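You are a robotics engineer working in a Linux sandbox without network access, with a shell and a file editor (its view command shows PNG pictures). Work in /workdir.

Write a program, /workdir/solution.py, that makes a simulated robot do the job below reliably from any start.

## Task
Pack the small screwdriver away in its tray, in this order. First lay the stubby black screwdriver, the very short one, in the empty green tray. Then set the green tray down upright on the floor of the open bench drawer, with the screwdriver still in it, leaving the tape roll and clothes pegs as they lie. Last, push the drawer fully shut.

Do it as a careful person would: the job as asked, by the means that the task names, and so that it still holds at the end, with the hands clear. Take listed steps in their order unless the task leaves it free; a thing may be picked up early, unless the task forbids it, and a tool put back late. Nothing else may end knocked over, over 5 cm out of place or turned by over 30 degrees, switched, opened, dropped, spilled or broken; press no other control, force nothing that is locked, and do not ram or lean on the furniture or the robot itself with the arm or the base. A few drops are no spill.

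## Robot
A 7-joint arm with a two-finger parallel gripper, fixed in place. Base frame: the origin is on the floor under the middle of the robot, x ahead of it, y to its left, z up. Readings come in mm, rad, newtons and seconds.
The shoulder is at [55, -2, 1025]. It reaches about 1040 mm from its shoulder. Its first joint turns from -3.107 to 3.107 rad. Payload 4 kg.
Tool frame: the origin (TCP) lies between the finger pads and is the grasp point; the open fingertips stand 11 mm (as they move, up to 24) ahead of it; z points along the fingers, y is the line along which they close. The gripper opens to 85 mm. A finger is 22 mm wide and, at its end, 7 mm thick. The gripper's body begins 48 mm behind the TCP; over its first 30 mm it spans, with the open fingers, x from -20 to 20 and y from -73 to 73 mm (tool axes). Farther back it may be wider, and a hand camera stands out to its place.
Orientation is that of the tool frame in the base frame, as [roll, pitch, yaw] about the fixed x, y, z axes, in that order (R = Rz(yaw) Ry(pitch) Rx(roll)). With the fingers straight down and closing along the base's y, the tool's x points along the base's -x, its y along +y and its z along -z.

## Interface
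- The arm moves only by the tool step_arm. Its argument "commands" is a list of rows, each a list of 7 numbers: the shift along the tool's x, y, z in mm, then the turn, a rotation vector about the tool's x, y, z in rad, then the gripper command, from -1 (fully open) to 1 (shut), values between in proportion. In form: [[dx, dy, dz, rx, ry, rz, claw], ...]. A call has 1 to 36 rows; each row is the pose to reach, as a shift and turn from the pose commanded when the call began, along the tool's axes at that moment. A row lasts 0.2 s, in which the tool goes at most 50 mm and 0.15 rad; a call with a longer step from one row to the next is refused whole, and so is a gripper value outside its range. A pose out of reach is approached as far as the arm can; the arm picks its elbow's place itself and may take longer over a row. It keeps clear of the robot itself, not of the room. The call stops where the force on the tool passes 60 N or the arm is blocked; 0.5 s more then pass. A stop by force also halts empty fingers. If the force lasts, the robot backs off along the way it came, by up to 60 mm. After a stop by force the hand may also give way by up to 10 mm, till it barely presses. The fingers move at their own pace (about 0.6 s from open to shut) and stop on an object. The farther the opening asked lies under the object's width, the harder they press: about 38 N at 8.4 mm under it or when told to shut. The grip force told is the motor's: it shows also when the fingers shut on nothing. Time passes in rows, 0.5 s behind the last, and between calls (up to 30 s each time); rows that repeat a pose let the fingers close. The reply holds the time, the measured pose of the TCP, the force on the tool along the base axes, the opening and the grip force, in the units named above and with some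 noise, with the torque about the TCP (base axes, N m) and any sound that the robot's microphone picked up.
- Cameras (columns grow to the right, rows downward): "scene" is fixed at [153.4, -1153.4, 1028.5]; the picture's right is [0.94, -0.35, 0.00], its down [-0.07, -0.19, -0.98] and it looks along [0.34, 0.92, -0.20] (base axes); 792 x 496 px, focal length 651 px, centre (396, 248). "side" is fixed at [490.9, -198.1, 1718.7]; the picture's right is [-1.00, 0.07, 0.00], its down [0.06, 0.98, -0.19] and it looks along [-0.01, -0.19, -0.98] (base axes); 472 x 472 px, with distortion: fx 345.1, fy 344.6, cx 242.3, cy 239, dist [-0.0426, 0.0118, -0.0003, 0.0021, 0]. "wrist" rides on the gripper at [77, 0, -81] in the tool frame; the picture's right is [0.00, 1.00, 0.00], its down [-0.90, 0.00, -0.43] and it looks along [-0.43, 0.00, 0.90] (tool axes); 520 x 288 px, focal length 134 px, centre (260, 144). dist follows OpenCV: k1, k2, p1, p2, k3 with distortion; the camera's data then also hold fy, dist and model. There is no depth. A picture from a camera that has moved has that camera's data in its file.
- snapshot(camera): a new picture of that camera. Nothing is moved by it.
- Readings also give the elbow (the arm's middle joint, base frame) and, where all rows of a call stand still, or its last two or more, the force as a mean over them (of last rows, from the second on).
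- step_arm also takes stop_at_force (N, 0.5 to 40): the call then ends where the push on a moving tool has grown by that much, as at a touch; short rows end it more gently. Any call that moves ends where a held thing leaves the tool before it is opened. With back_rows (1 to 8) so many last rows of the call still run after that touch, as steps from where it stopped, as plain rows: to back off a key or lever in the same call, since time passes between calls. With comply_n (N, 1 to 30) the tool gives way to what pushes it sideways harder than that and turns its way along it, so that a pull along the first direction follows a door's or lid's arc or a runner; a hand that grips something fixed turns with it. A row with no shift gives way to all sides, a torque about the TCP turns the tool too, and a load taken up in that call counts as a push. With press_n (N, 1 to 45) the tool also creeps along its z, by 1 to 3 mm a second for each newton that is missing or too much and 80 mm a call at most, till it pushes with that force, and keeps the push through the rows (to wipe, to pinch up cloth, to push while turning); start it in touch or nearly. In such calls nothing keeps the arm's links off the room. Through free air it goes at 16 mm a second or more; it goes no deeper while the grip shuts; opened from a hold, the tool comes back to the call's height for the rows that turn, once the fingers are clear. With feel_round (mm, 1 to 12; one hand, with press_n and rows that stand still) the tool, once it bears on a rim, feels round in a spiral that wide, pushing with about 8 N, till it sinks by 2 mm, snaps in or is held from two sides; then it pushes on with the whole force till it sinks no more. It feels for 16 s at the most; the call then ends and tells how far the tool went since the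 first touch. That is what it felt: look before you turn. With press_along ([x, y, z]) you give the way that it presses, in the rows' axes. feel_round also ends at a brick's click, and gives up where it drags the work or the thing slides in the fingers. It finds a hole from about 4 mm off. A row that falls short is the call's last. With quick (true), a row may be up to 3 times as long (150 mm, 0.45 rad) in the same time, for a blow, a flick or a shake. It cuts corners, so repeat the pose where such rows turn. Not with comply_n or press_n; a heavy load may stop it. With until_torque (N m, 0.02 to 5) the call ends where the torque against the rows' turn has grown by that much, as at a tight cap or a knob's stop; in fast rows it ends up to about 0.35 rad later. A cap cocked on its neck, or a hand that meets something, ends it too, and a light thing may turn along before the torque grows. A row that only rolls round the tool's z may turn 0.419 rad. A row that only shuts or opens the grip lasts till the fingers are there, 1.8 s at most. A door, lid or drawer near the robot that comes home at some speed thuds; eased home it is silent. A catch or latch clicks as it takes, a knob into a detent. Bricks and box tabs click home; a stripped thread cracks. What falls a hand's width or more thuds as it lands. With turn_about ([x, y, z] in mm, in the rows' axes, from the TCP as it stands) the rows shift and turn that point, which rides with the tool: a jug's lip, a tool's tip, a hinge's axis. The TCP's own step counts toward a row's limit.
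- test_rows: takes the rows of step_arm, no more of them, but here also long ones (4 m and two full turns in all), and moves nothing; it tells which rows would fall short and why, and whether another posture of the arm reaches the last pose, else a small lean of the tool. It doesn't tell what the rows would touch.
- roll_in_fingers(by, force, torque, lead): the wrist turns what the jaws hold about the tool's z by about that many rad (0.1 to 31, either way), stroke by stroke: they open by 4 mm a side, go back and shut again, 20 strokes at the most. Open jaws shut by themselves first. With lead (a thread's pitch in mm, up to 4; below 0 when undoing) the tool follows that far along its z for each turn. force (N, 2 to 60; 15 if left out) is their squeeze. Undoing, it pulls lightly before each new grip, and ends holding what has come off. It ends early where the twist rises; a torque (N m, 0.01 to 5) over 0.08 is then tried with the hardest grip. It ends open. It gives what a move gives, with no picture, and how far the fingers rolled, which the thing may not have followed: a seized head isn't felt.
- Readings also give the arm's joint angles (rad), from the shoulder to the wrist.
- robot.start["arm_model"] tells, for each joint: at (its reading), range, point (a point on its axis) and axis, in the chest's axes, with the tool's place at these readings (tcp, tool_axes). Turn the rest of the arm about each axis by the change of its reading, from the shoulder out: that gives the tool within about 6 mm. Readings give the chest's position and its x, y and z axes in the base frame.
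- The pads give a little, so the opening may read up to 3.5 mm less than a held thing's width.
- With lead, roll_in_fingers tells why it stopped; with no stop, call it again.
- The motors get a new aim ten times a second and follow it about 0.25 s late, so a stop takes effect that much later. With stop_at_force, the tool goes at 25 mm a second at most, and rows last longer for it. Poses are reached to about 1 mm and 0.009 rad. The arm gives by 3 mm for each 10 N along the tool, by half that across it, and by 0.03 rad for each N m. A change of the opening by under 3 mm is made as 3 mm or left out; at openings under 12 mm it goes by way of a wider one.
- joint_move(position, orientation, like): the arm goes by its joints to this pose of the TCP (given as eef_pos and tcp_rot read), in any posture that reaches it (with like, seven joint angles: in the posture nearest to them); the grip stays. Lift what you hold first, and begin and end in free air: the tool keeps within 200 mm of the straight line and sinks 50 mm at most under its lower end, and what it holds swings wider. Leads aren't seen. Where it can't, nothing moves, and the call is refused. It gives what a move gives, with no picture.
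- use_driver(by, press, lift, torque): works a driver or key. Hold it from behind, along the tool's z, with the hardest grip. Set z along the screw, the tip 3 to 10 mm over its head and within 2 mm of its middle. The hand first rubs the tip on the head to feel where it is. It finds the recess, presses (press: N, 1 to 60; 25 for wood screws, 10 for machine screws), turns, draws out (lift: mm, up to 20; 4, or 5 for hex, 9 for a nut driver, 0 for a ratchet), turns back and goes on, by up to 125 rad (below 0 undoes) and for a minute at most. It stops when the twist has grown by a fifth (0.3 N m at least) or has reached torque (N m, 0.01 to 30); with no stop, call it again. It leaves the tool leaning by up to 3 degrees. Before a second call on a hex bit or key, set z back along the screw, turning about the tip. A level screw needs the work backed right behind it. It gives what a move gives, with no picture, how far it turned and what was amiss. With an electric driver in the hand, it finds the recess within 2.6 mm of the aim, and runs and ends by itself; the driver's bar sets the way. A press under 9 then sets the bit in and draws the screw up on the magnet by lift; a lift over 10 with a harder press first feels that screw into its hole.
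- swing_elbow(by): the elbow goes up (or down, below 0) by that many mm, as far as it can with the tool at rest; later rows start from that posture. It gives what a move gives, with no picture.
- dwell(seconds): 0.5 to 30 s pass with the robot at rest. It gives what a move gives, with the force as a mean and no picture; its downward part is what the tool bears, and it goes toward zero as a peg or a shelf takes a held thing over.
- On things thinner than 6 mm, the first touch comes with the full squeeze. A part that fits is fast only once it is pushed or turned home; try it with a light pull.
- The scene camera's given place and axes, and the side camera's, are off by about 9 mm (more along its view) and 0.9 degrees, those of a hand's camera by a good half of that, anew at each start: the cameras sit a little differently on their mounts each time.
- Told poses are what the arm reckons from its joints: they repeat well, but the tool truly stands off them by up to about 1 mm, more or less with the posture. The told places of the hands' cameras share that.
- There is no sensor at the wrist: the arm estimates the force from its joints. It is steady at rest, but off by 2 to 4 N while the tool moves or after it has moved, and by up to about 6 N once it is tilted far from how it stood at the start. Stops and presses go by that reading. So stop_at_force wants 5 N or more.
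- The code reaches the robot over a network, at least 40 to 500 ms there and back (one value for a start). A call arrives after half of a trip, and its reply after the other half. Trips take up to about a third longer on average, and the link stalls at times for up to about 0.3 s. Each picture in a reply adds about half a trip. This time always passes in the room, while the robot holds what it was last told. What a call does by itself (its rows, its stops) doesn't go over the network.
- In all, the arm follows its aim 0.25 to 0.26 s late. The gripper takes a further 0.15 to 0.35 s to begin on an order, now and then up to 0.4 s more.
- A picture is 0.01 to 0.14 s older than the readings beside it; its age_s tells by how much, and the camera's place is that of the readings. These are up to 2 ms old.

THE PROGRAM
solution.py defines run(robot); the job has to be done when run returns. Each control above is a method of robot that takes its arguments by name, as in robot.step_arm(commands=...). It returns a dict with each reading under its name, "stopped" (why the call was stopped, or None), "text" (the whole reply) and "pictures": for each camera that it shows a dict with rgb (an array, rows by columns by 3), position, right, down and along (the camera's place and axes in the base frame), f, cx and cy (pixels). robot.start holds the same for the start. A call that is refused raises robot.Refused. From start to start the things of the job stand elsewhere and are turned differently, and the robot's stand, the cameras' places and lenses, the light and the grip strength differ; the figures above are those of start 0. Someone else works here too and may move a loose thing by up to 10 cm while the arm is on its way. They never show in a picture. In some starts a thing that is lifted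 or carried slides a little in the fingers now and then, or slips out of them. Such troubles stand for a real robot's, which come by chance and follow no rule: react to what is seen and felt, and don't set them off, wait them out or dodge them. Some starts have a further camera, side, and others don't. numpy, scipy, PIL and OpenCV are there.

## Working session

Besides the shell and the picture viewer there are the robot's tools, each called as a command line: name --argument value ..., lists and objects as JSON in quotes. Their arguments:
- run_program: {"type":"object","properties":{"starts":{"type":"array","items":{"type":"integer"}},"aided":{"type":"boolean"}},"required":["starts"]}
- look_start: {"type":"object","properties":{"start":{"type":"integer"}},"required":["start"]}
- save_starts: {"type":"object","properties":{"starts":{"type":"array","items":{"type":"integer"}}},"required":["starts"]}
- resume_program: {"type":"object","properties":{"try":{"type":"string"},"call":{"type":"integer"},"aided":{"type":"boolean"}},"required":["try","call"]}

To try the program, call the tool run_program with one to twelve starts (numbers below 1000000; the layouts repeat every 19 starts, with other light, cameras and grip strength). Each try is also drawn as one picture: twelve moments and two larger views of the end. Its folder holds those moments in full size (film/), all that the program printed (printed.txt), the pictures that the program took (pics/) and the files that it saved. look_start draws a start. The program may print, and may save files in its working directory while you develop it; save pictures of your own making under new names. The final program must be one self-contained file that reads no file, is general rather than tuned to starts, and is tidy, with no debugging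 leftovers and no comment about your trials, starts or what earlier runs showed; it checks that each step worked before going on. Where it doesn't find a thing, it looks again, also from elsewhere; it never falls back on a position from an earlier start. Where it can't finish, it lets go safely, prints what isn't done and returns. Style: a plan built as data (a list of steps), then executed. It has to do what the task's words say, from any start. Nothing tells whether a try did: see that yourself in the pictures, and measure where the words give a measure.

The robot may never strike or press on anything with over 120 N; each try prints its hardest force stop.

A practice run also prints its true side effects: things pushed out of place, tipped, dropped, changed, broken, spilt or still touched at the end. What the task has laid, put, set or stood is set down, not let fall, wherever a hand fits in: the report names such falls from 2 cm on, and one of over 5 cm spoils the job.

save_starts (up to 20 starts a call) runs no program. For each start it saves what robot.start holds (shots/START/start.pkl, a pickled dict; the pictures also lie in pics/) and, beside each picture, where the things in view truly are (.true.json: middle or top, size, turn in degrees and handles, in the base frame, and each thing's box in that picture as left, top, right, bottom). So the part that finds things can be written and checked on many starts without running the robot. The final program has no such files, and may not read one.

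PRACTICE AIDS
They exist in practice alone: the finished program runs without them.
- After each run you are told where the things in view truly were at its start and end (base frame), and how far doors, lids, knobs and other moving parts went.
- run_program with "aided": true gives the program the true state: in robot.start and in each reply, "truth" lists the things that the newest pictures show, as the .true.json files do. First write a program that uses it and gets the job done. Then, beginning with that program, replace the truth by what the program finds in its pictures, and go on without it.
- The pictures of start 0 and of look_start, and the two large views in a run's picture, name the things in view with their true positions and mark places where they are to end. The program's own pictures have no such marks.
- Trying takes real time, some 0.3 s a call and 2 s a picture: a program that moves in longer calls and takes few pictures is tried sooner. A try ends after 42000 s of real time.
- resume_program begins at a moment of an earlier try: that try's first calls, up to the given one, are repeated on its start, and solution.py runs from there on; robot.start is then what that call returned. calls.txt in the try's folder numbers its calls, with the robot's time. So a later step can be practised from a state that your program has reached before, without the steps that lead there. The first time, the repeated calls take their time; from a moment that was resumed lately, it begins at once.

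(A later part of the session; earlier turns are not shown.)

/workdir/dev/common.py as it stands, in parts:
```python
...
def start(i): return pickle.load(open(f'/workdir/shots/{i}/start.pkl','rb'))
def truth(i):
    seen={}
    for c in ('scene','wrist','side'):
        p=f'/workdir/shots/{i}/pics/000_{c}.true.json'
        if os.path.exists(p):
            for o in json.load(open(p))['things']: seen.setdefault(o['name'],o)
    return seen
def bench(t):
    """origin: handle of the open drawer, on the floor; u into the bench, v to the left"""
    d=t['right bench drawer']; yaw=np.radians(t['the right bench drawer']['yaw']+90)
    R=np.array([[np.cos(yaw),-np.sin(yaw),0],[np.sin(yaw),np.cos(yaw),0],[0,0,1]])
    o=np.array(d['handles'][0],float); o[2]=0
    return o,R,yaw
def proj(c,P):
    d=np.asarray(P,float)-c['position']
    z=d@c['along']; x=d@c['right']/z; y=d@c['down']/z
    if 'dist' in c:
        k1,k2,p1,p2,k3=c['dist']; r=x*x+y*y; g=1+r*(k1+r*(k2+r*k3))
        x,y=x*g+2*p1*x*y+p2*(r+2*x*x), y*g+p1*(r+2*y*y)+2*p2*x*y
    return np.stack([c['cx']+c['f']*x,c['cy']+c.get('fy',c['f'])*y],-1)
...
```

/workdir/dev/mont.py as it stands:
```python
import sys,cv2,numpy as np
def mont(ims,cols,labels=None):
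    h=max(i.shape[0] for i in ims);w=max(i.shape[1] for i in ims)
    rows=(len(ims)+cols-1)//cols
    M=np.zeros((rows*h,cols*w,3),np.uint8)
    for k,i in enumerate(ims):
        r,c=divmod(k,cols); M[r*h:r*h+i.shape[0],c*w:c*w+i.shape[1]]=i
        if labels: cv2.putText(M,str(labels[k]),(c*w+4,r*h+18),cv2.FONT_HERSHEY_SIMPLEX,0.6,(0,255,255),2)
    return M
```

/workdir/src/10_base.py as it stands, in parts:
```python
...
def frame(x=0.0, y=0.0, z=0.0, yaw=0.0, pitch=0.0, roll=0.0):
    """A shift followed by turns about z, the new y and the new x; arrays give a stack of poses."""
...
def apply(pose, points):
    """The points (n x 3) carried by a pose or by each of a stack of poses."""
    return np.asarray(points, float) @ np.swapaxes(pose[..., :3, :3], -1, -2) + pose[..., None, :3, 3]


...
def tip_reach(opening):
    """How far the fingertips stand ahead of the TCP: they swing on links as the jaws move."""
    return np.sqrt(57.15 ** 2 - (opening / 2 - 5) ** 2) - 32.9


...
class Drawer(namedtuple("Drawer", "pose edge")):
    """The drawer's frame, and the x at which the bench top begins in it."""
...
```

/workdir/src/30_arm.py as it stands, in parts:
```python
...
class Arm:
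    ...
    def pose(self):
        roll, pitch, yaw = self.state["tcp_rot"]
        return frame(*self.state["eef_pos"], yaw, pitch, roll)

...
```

View /workdir/dev/a.png

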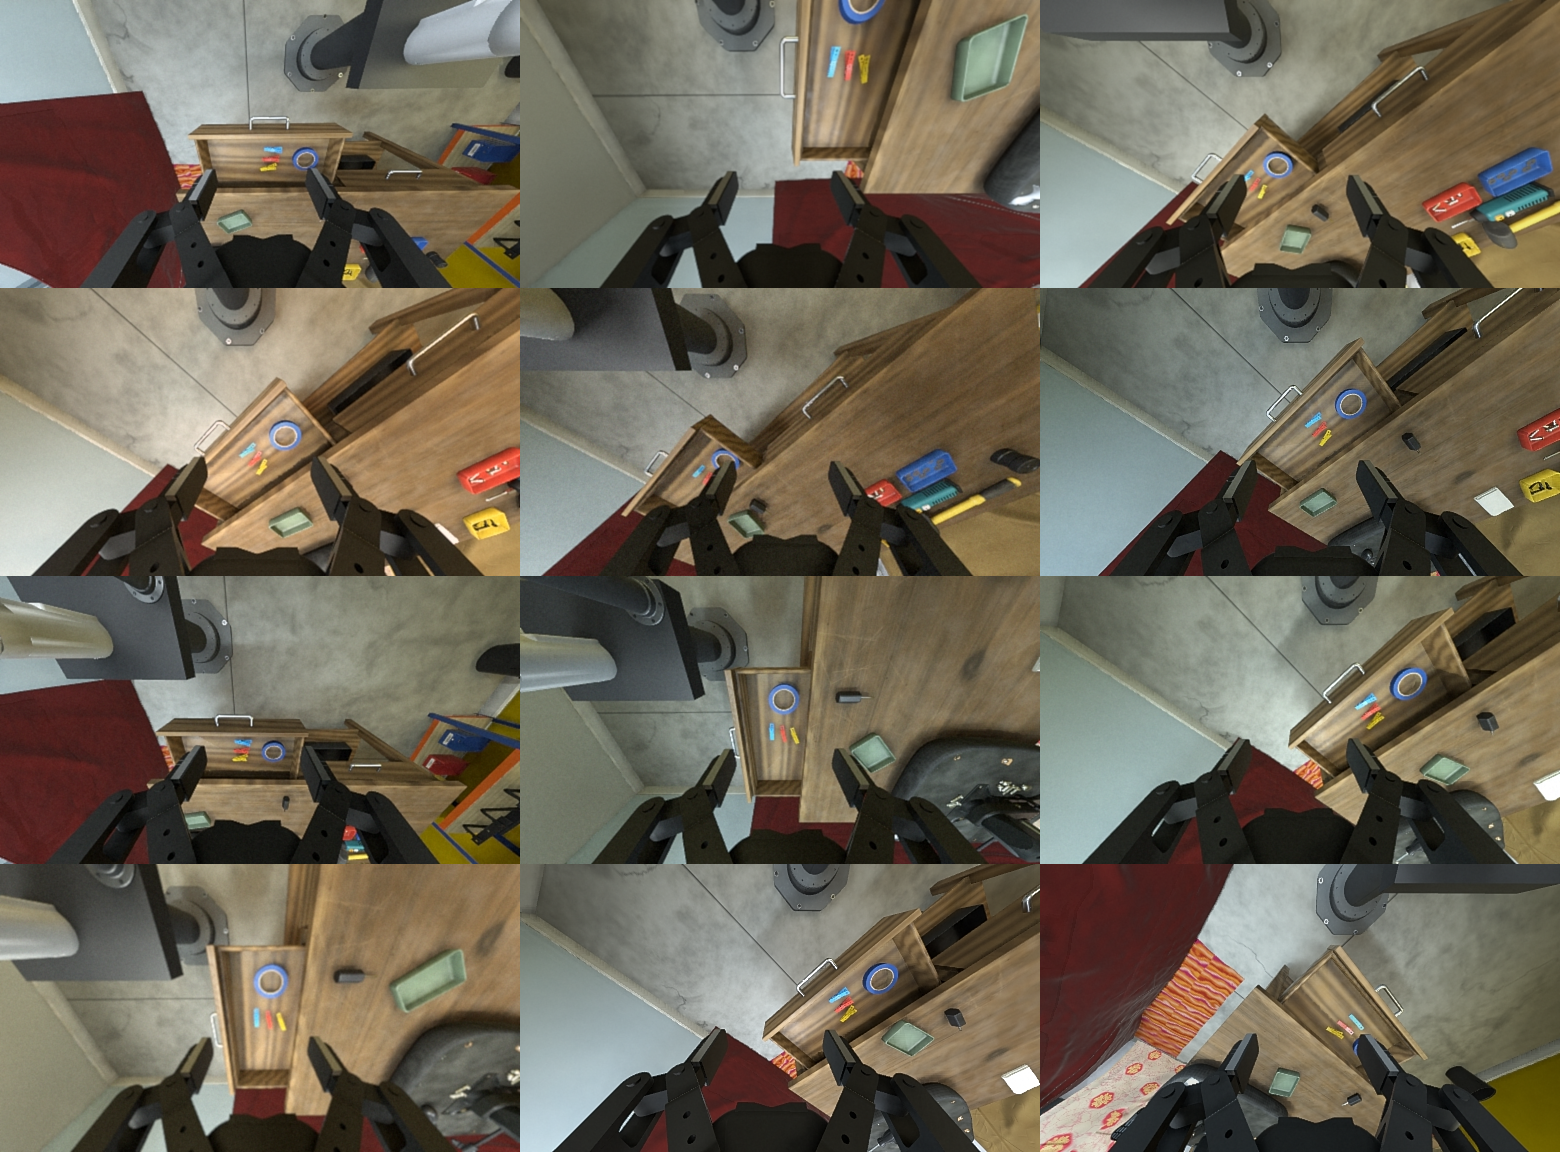

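```bash
cd /workdir && cat >> dev/common.py <<'E'
import glob,functools
LOGS={int(d.split('start')[-1]):d+'/log.pkl' for d in sorted(glob.glob('/workdir/runs/00[45]_start*'))}
@functools.lru_cache(None)
def log(i): return pickle.load(open(LOGS[i],'rb'))
def shots(i,tag,cam='wrist'): return [e for e in log(i) if e['tag']==tag and e['cam']==cam]
def save(ims,cols,labels=None,name='a'): cv2.imwrite(f'/workdir/dev/{name}.png',mont([np.ascontiguousarray(m[...,::-1]) if m.ndim==3 else np.dstack([m]*3) for m in ims],cols,labels))
E
cd dev && python -c "
from common import *
ks=sorted(LOGS)[:12]
save([shots(i,'drawer')[0]['pic']['rgb'] for i in ks],3,ks,'a')
save([shots(i,'bench')[0]['pic']['rgb'] for i in ks],3,ks,'b')
for i in sorted(LOGS):
    e=shots(i,'drawer')[0]; p=e['pic']; print(i,{k:v for k,v in p.items() if k not in('rgb','position','right','down','along')}, (np.array(p['position'])-e['pose'][:3,3])@e['pose'][:3,:3], np.round(np.array(p['along'])@e['pose'][:3,:3]*100,1))
"
```

```text
0 {'f': 134.2, 'cx': 260.0, 'cy': 144.0, 'age_s': 0.026} [ 77.3  -0.2 -80.8] [-43.1  -0.1  90.2]
1 {'f': 134.2, 'cx': 260.0, 'cy': 144.0, 'age_s': 0.042} [ 76.4   0.4 -81.5] [-43.    0.   90.3]
2 {'f': 134.2, 'cx': 260.0, 'cy': 144.0, 'age_s': 0.126} [ 76.3  -0.1 -81.4] [-43.    0.2  90.3]
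3 {'f': 134.2, 'cx': 260.0, 'cy': 144.0, 'age_s': 0.018} [ 76.6   0.5 -81.2] [-43.   -0.2  90.3]
4 {'f': 134.2, 'cx': 260.0, 'cy': 144.0, 'age_s': 0.117} [ 76.5  -0.4 -81.3] [-43.    0.1  90.3]
5 {'f': 134.2, 'cx': 260.0, 'cy': 144.0, 'age_s': 0.026} [ 76.4   0.2 -81.7] [-42.9  -0.   90.3]
6 {'f': 134.2, 'cx': 260.0, 'cy': 144.0, 'age_s': 0.111} [ 76.9  -0.6 -81. ] [-43.1   0.   90.3]
7 {'f': 134.2, 'cx': 260.0, 'cy': 144.0, 'age_s': 0.049} [ 76.6   0.2 -81.7] [-43.    0.2  90.3]
8 {'f': 134.2, 'cx': 260.0, 'cy': 144.0, 'age_s': 0.019} [ 76.4  -0.3 -81.2] [-43.    0.1  90.3]
9 {'f': 134.2, 'cx': 260.0, 'cy': 144.0, 'age_s': 0.024} [ 77.3   0.1 -81.2] [-42.9   0.1  90.3]
10 {'f': 134.2, 'cx': 260.0, 'cy': 144.0, 'age_s': 0.127} [ 77.1  -0.6 -81.4] [-43.   -0.1  90.3]
11 {'f': 134.2, 'cx': 260.0, 'cy': 144.0, 'age_s': 0.093} [ 77.3  -0.1 -81.1] [-42.9   0.1  90.3]
12 {'f': 134.2, 'cx': 260.0, 'cy': 144.0, 'age_s': 0.034} [ 77.1  -0.2 -80.7] [-43.   -0.2  90.3]
18 {'f': 134.2, 'cx': 260.0, 'cy': 144.0, 'age_s': 0.046} [ 77.   -0.7 -81.1] [-43.2  -0.   90.2]
```

View /workdir/dev/a.png

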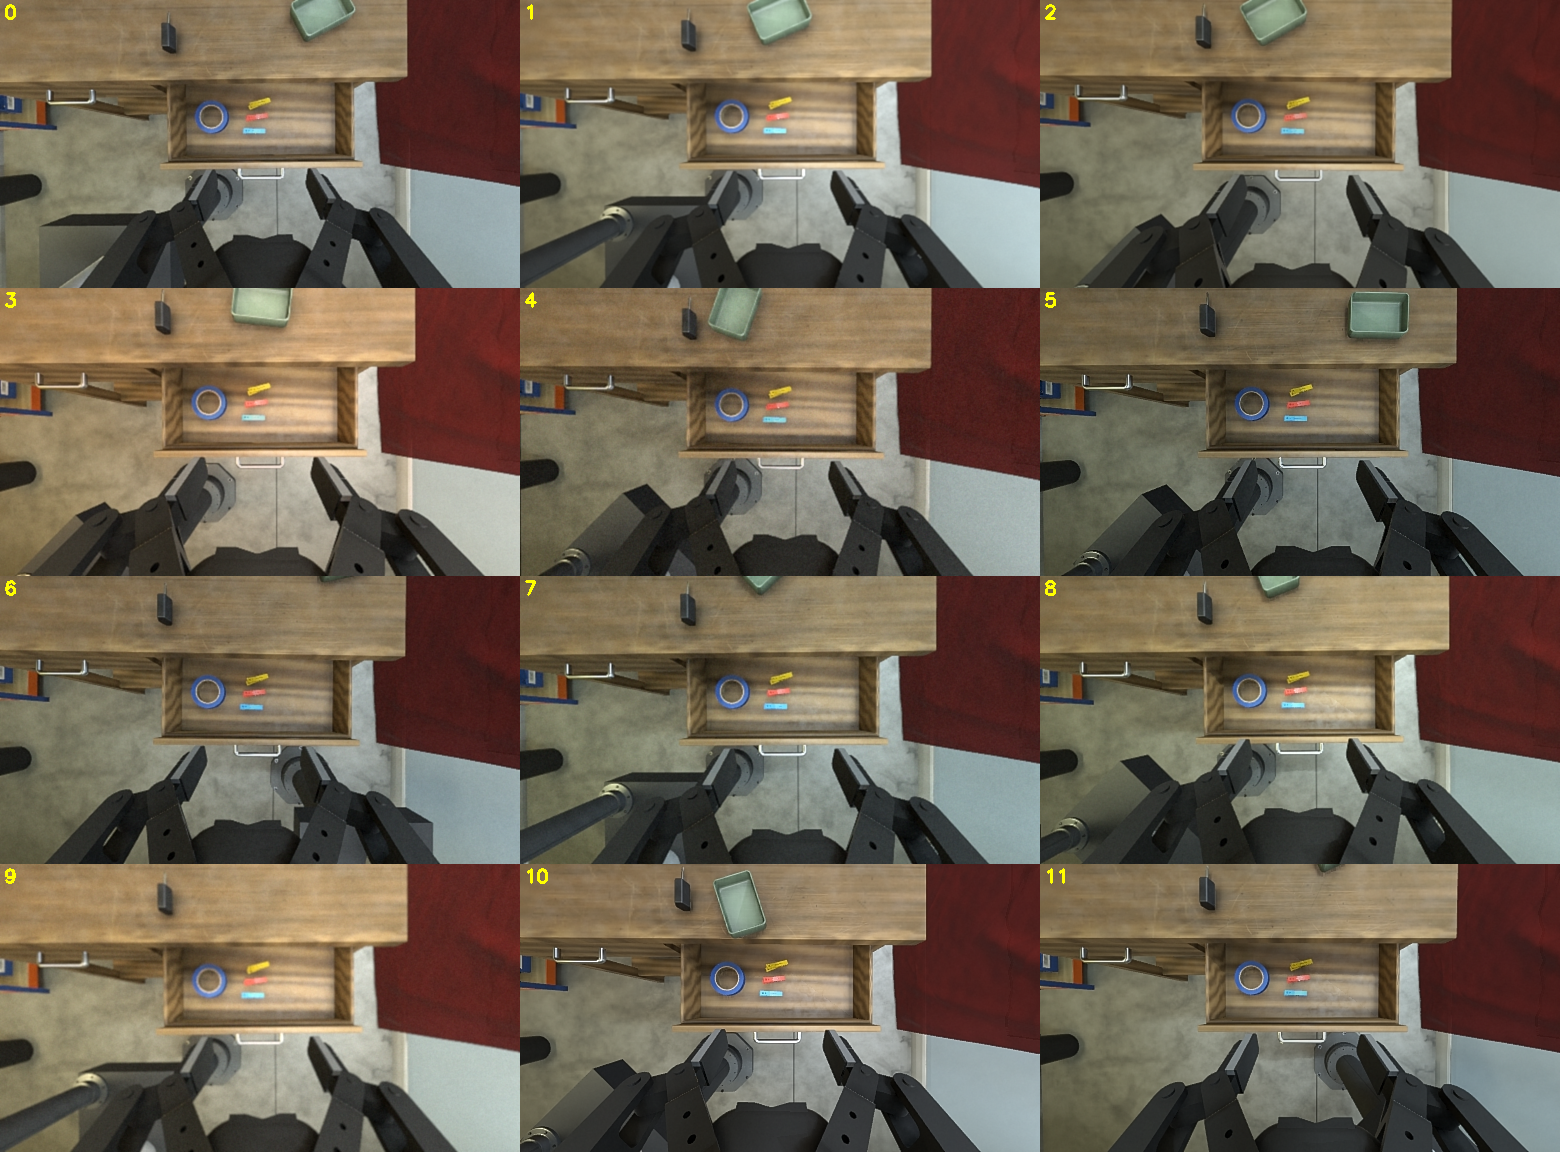

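View /workdir/dev/b.png

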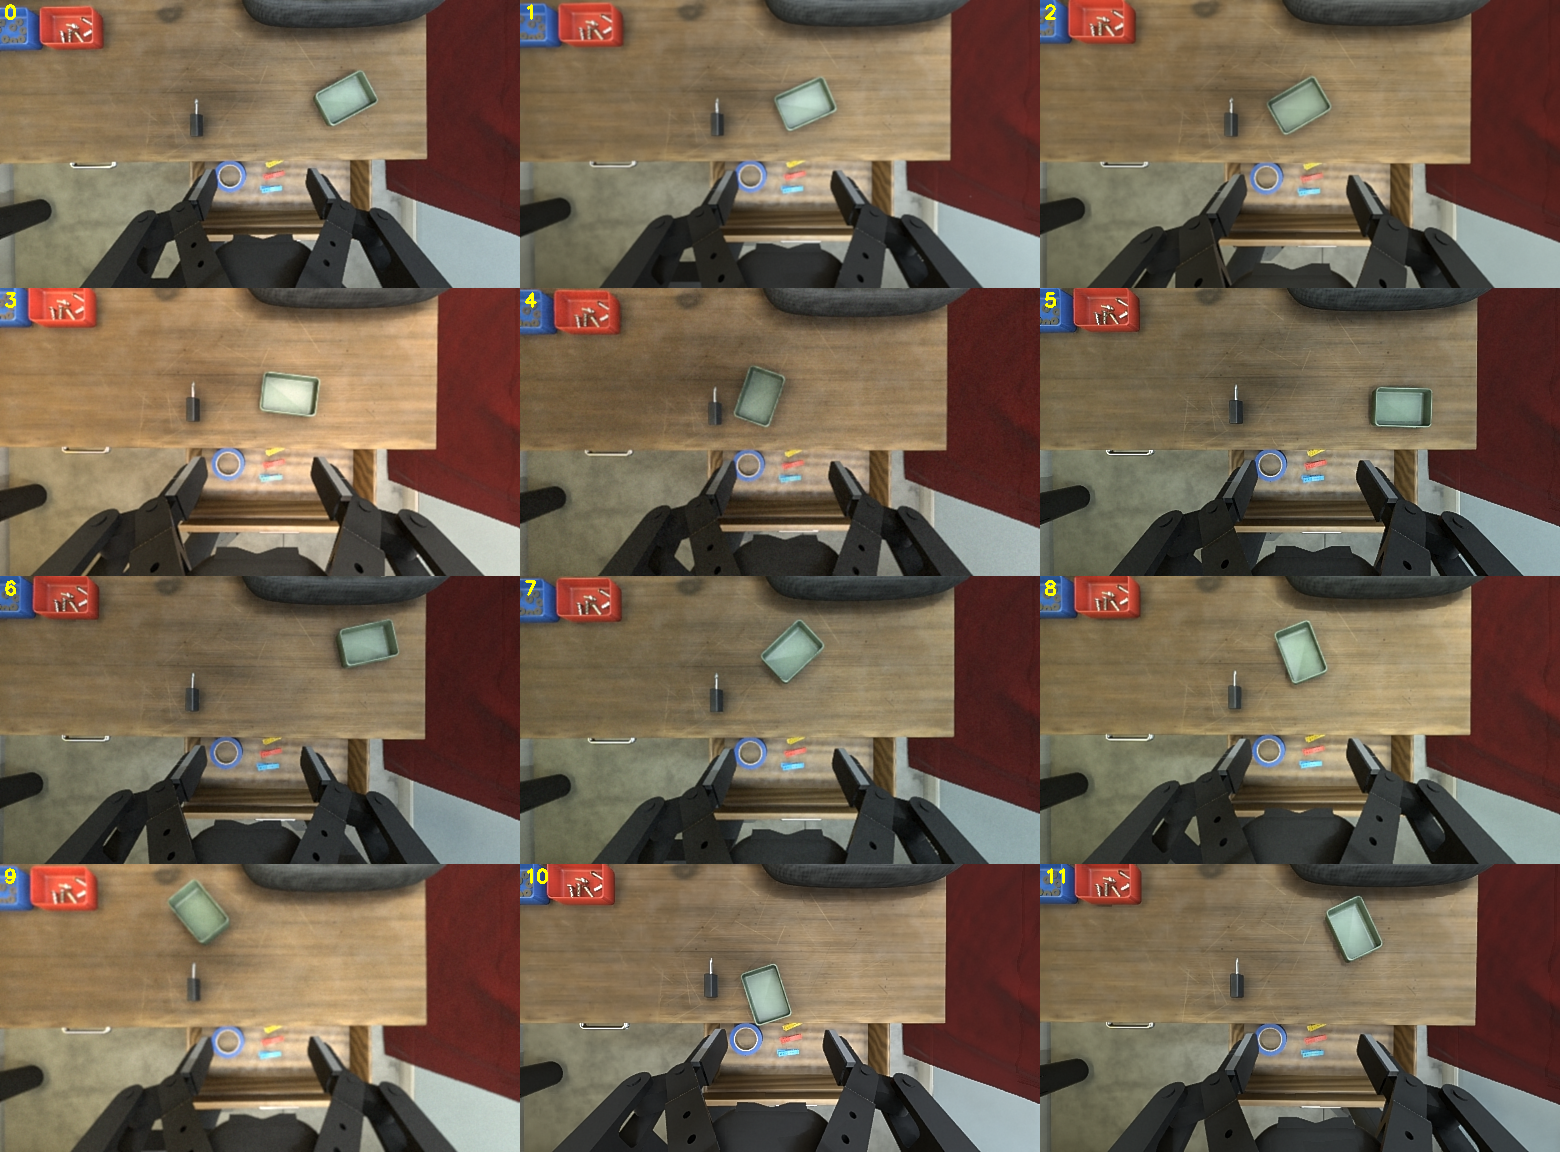

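```bash
cd /workdir/dev && python -c "
from common import *
ims=[];lab=[]
for tag in ('bench','driver far','driver lifted','loaded tray','tray hover','shut'):
    e=shots(1,tag)[0]
    im=e['pic']['rgb'][125:288,130:390]
    im=(255*(im/255.)**0.55).astype(np.uint8)
    ims.append(cv2.resize(im,None,fx=3,fy=3,interpolation=cv2.INTER_CUBIC)); lab.append(f'{tag} {e[\"width\"]}')
save(ims,2,lab)
"
```

```text
(no output)
```

View /workdir/dev/a.png

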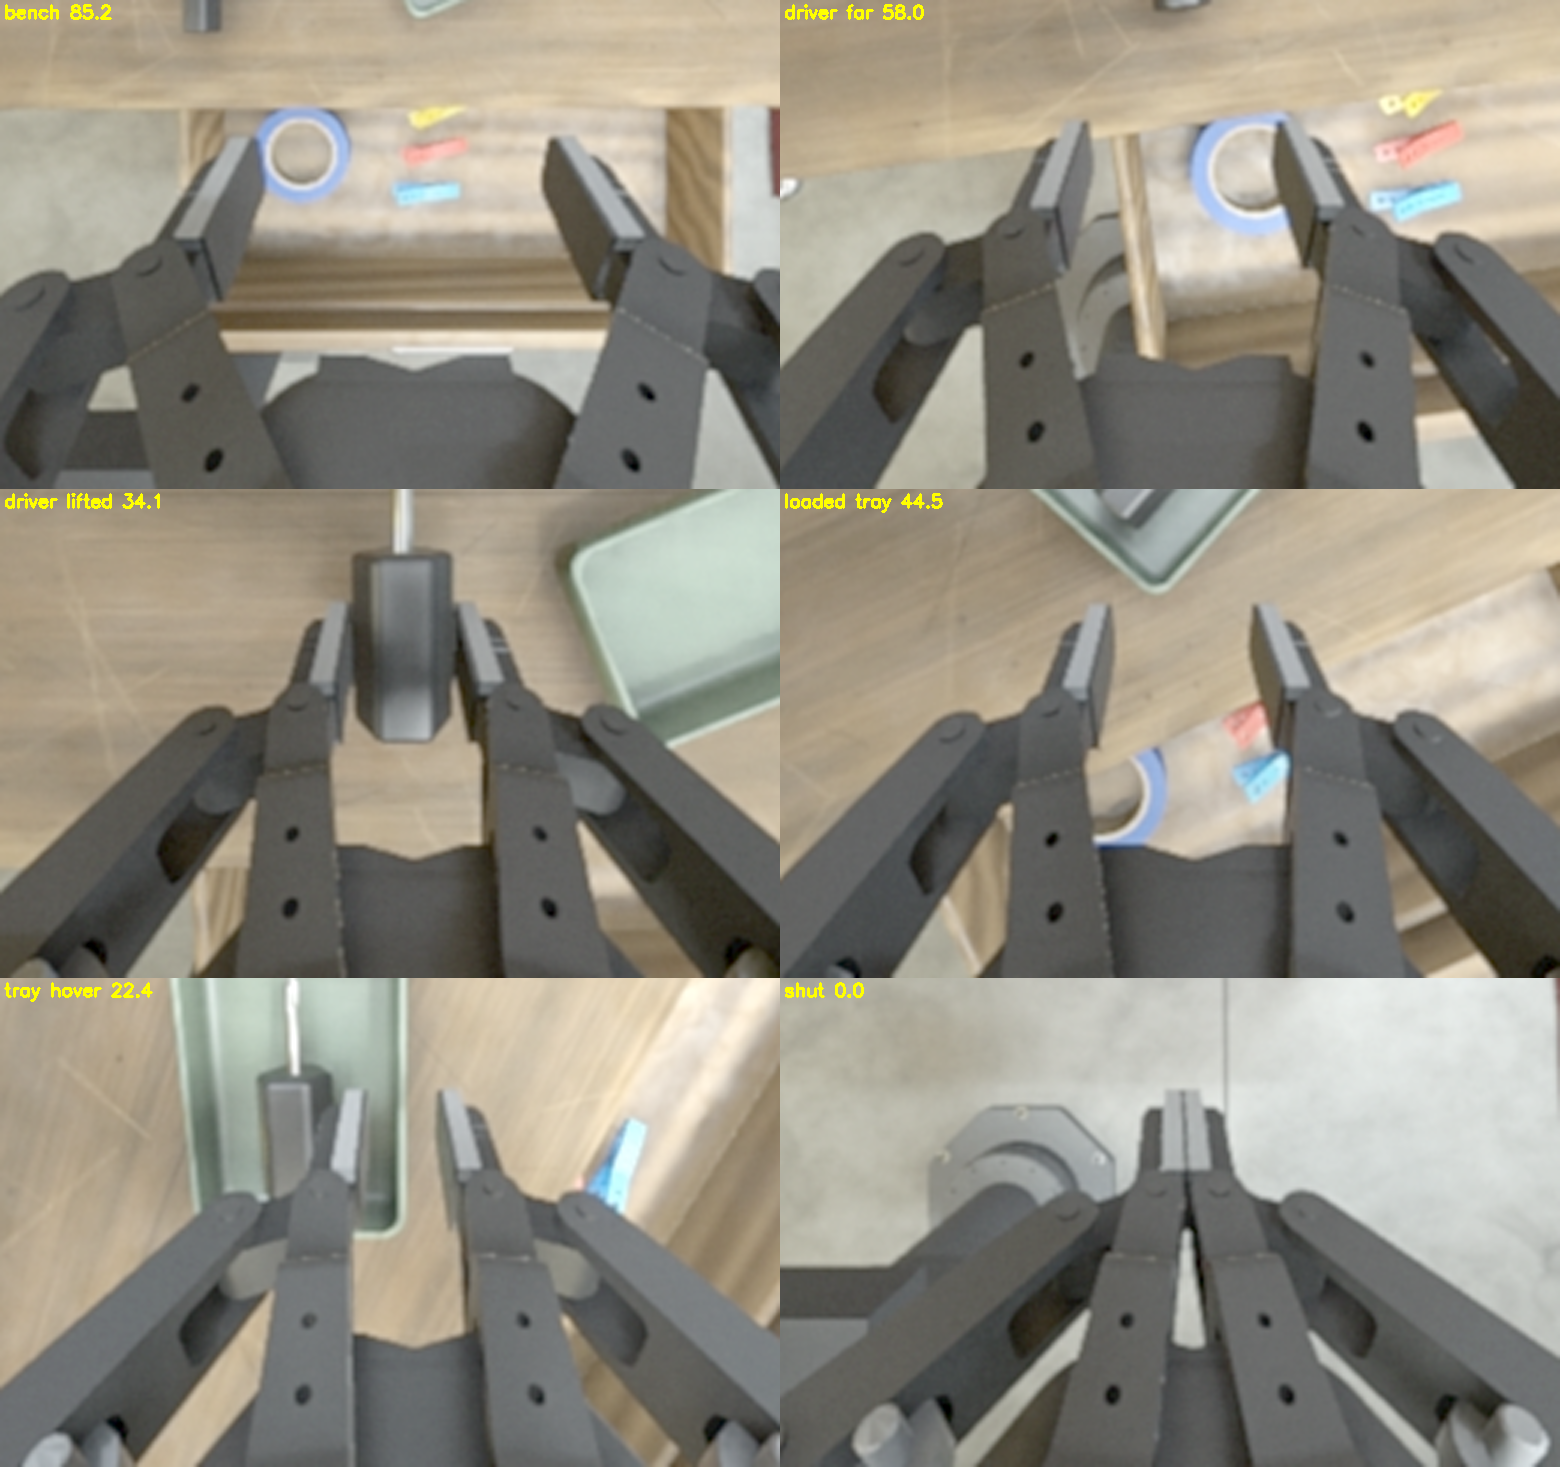

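```bash
cd /workdir/dev && python -c "
from common import *
ims=[];lab=[]
for i in sorted(LOGS):
  for tag in ('bench','driver far','driver hover','driver down','driver over tray','loaded tray','tray hover','tray over drawer','stowed'):
    E=shots(i,tag)
    im=np.zeros((112,172,3),np.uint8)
    if E:
      e=E[-1]; T={t['name']:t for t in e['truth']}
      if 'stubby screwdriver' in T:
        c=np.array(T['stubby screwdriver']['centre']); p=proj(e['pic'],c); d=(c-e['pic']['position'])@e['pic']['along']
        s=d/134/1.0
        M=np.array([[s,0,86-s*p[0]],[0,s,56-s*p[1]]])
        im=cv2.warpAffine(e['pic']['rgb'],M,(172,112),flags=cv2.INTER_CUBIC)
    ims.append(im); lab.append(str(i) if tag=='bench' else '')
save(ims,9,lab)
"
```

```text
(no output)
```

View /workdir/dev/a.png

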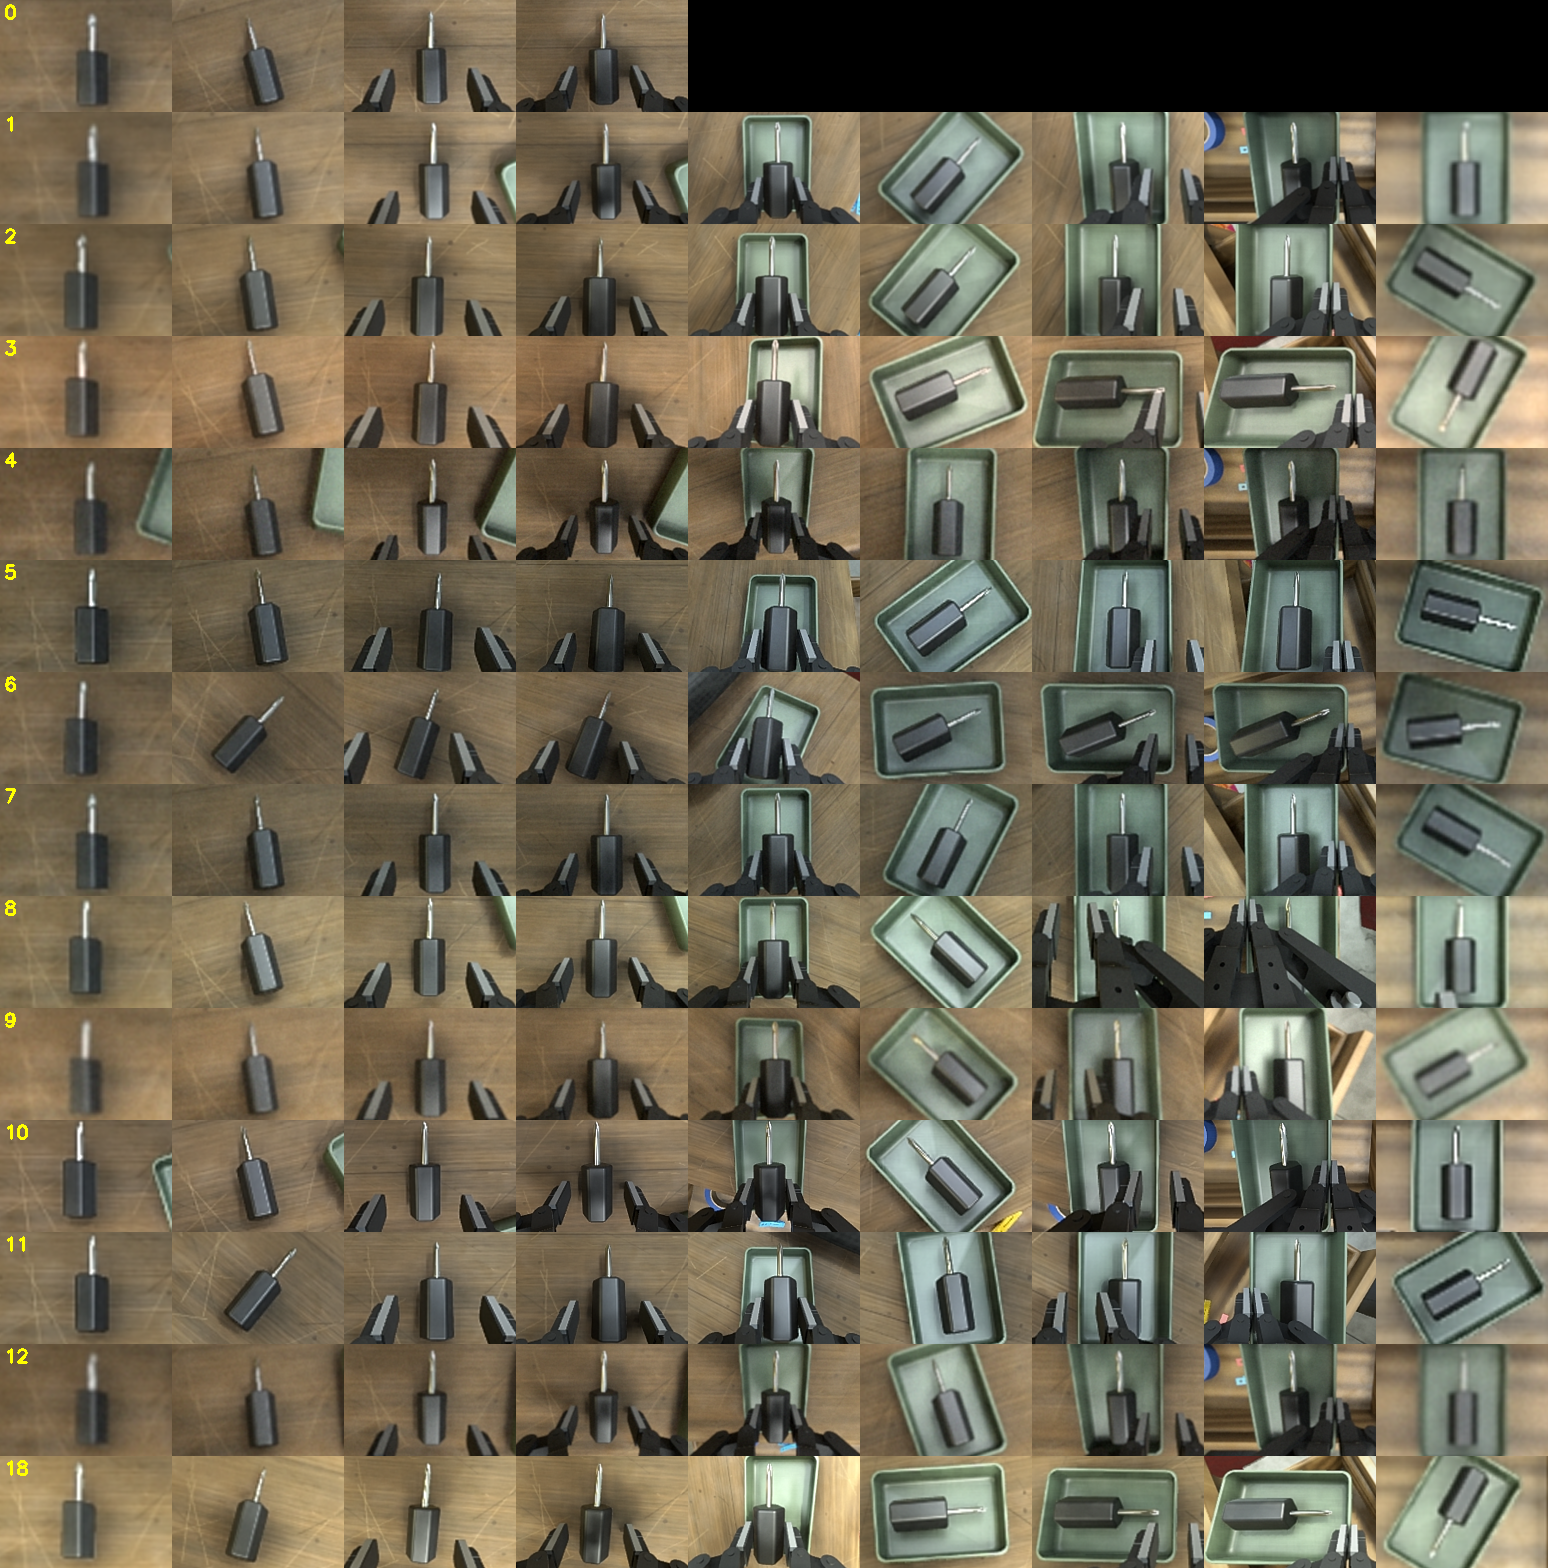

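```bash
cd /workdir && cat > src/20_view.py <<'E'


# ---------------------------------------------------------------- pictures

def climb(score, start, spread, rounds=14, count=100):
    """Maximises a score of rows of numbers by sampling ever closer round the best row so far."""
    random = np.random.default_rng(0)
    best, spread = np.array(start, float), np.array(spread, float)
    for _ in range(rounds):
        rows = np.vstack([best, best + random.normal(size=(count, len(best))) * spread])
        values = score(rows)
        best, spread = rows[values.argmax()], spread * 0.72
    return best, values.max()


def strokes(corners, step):
    """A line through the corners, cut into short strokes (n x 2 x 3)."""
    pieces = []
    for first, last in zip(corners[:-1], corners[1:]):
        points = np.linspace(first, last, int(np.linalg.norm(np.subtract(last, first)) / step) + 2)
        pieces.append(np.stack([points[:-1], points[1:]], 1))
    return np.vstack(pieces)


def hand_parts(opening):
    """Convex pieces of the hand that its own camera sees."""
    tip, pad = tip_reach(opening), opening / 2
    finger = [(11, pad, tip), (11, pad + 7, tip), (8, pad + 14, tip - 8), (8, pad + 15, tip - 38), (11, pad, tip - 38)]
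    links = [(19, pad + 1, tip - 43), (15, pad + 11, tip - 37), (14, pad + 30, tip - 45), (20, 7, -80), (14, 74, -90)]
    palm = [(20, 16, -48), (20, -16, -48), (30, 42, -78), (30, -42, -78)]
    return [np.array([(front * x, side * y, z) for x, y, z in part for front in (-1, 1)], float)
            for part in (finger, links, palm) for side in (-1, 1)]


def pad_outline(opening):
    """The edges with which the two finger pads stand out in the hand's camera."""
    tip, pad = tip_reach(opening), opening / 2
    corners = np.array([(11, pad + 7, tip - 8), (11, pad + 7, tip), (11, pad, tip), (-11, pad, tip), (-11, pad, tip - 30)])
    return np.vstack([strokes(corners, 1.5), strokes(corners[::-1] * (1, -1, 1), 1.5)])


class View:
    """A picture of the hand's camera. Outlines run clockwise in it; what the hand hides is NaN."""

    def __init__(self, picture, hand, opening, mount_error):
        self.rgb = picture["rgb"].astype(np.float32)
        self.hand, self.opening = hand, opening
        self.axes = np.array([picture["right"], picture["down"], picture["along"]]).T
        self.position = picture["position"] + hand[:3, :3] @ mount_error
        self.focal, self.centre = picture["f"], np.array([picture["cx"], picture["cy"]]) - 0.5
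        self.hidden = self.shadow([apply(hand, part) for part in hand_parts(opening)], 2)

    def project(self, points):
        local = (points - self.position) @ self.axes
        return self.centre + self.focal * local[..., :2] / np.maximum(local[..., 2:], 1.0)

    def shadow(self, solids, margin):
        """The pixels behind these convex solids."""
        mask = np.zeros(self.rgb.shape[:2], np.uint8)
        for corners in solids:
            cv2.fillConvexPoly(mask, cv2.convexHull(np.round(self.project(corners)).astype(np.int32)), 1)
        return cv2.dilate(mask, cv2.getStructuringElement(cv2.MORPH_ELLIPSE, (2 * margin + 1,) * 2)) > 0

    @staticmethod
    def sample(layer, pixels):
        where = pixels.reshape(-1, pixels.shape[-2], 2).astype(np.float32)
        return cv2.remap(layer, where, None, cv2.INTER_LINEAR, borderValue=np.nan).reshape(pixels.shape[:-1])

    def silhouette(self, pose, corners):
        """The outline of a convex solid at this pose, as strokes in its own frame."""
        ring = cv2.convexHull(self.project(apply(pose, corners)).astype(np.float32), returnPoints=False)[:, 0]
        pixel = np.linalg.norm(pose[:3, 3] - self.position) / self.focal
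        return strokes(corners[[*ring, ring[0]]], 3 * pixel)

    def steps(self, layer, poses, outline, reach):
        """For each pose, how far the layer drops across each stroke from within to without; and its length."""
        first, last = (self.project(apply(poses, outline[:, end])) for end in (0, 1))
        along = last - first
        length = np.linalg.norm(along, axis=-1) + 1e-6
        inward = reach * along[..., ::-1] * (-1, 1) / length[..., None]
        middle = (first + last) / 2
        return self.sample(layer, middle + inward) - self.sample(layer, middle - inward), length

    def contrast(self, layer, poses, outline, reach):
        """The mean drop along an outline; hidden strokes count as none."""
        drop, length = self.steps(layer, poses, outline, reach)
        return np.nansum(drop * length, -1) / length.sum(-1)


def find_mount_error(views):
    """By how much the hand's camera sits off its told place, from where the open fingers show."""
    light = np.sqrt(np.max([view.rgb.max(-1) for view in views], axis=0))
    dark = cv2.GaussianBlur(-np.minimum(light, np.percentile(light, 50)), (0, 0), 0.6)
    view, outline = views[0], pad_outline(views[0].opening)
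    error = np.zeros(3)
    for reach, spread in ((3.0, 5.0), (1.2, 1.5)):
        error, _ = climb(lambda rows: view.contrast(dark, view.hand @ frame(*-rows.T), outline, reach), error, [spread] * 3, count=300)
    return error
E
cat > dev/lib.py <<'E'
from common import *
import time
exec(''.join(open(f).read() for f in sorted(glob.glob('/workdir/src/[1-4]*.py'))))
def hand0(s): return frame(*s['eef_pos'],*s['tcp_rot'][::-1])
def view0(i,err=np.zeros(3)):
    s=start(i); return View(s['pictures']['wrist'],hand0(s),s['width'],err)
def view(e,err=np.zeros(3)): return View(e['pic'],e['pose'],e['width'],err)
@functools.lru_cache(None)
def mount(i): return find_mount_error([view0(i)]+[view(shots(i,t)[0]) for t in ('drawer','bench')])
def big(v,s=3,gamma=0.7): return cv2.resize((255*(v.rgb/255)**gamma).astype(np.uint8),None,fx=s,fy=s,interpolation=cv2.INTER_CUBIC)
def drawon(im,v,pose,outline,s=3,col=(255,0,0)):
    for a,b in (v.project(apply(pose,outline.reshape(-1,3))).reshape(-1,2,2)+0.5)*s-0.5:
        if abs(a).max()<1e4 and abs(b).max()<1e4: cv2.line(im,tuple(np.round(a*16).astype(int).tolist()),tuple(np.round(b*16).astype(int).tolist()),col,1,cv2.LINE_AA,4)
    return im
def true_drawer(i):
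    o,B,yaw=bench(truth(i)); return Drawer(frame(*o,yaw)@frame(x=40),236.)
def true_tray(e):
    for t in e['truth']:
        if t['name']=='green parts tray': return frame(*t['centre'][:2],t['centre'][2]-12.5,np.radians(t['yaw']))
def true_driver(e):
    for t in e['truth']:
        if t['name']=='stubby screwdriver':
            d=np.array(t['centre'])-t['handles'][0]; return frame(*t['handles'][0],np.arctan2(d[1],d[0]))
E
cd dev && python -c "
from lib import *
ims=[];lab=[]
for i in sorted(LOGS):
    t0=time.time(); m=mount(i); print(i,m,[find_mount_error([v]) -m for v in [view0(i)]+[view(shots(i,t)[0]) for t in ('drawer','bench')]],round(time.time()-t0,2))
for i,tag in zip((1,2,3,4,5,9),('bench','driver far','driver lifted','loaded tray','tray hover','shut')):
    v=view(shots(i,tag)[0],mount(i))
    im=drawon(big(v),v,v.hand,pad_outline(v.opening))
    h=cv2.resize(v.hidden.astype(np.uint8),None,fx=3,fy=3,interpolation=0)
    im[cv2.morphologyEx(h,cv2.MORPH_GRADIENT,np.ones((2,2),np.uint8))>0]=(0,255,0)
    ims.append(im[375:,390:1170]); lab.append(tag)
save(ims,2,lab)
"
```

```text
0 [ 11.6  15.4 -26.5] [array([-8.7, -5.6,  8.5]), array([-1.1,  0.3, -0.4]), array([ -9. , -30.4,   7.2])] 0.41
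1 [ 10.2 -23.2 -21.6] [array([-12.9,   8.2,   1.9]), array([-2.7, 34.1,  0.8]), array([-10.6,   6.5,  10.9])] 0.45
2 [  7.9 -15.4  -9.9] [array([-17.1,  10.2,  12.8]), array([-12.4,   7.9,  10.3]), array([-15.5,   9.5,  12.9])] 0.4
3 [ -1.7 -18.8  -8.5] [array([-6.7, -6.8, -1.4]), array([-4.7,  3.6,  8.5]), array([-3.5,  2.5,  3.1])] 0.41
4 [  1.4 -14.7 -11.3] [array([ 4. , -2.6, -3.3]), array([ 2.2, -0.7, -1.4]), array([-0.6,  1.1,  0.9])] 0.39
5 [ 1.6 10.1 -8.7] [array([-0.1, -0.1,  0.2]), array([-0. , -0.9, -1.1]), array([-6.4,  6.6,  8. ])] 0.4
6 [  0.7  -6.7 -13.3] [array([-10.8,  -4.3,  11.5]), array([ 5. , -2.1, -4.4]), array([ 4.8, -1.2, -2.7])] 0.41
7 [  0.3 -17.6  -9.1] [array([-10.5,   6.9,   6.7]), array([-0.8, -0.3,  0.8]), array([-1.6,  0.5,  1.2])] 0.4
8 [ -8.7 -12.8 -14.8] [array([ 10.9, -20.2,   1.1]), array([ 1.9,  0.4, 12.7]), array([  9.5,  -4.9, -15.5])] 0.42
9 [  0.6 -14.2 -10.9] [array([-3.5,  2. , -0.4]), array([-10.9,   7.1,   9.4]), array([-0.4,  0.4,  0.4])] 0.4
10 [-13.6  -4.7  -5.7] [array([  5. , -14. ,  -2.5]), array([10.5, -4.9, -1.4]), array([ 13.8,  -6.9, -11.7])] 0.42
11 [  5.6  11.8 -15.1] [array([-10.4,  -6.2,   8.6]), array([-16.1,  -9.2,  18.8]), array([-10.8,   5.8,  10.4])] 0.4
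12 [ -7.8 -11.  -11.6] [array([ 4.1, 29.2, -5.1]), array([-2.7,  3.2,  8.2]), array([ 15.3,  -8.2, -16.8])] 0.42
18 [-7.4 -3.8 -2.4] [array([ -0.6, -10.4,   3. ]), array([ 7.4, -2.4, -6.1]), array([ 8.7, -3.6, -6.8])] 0.42
```

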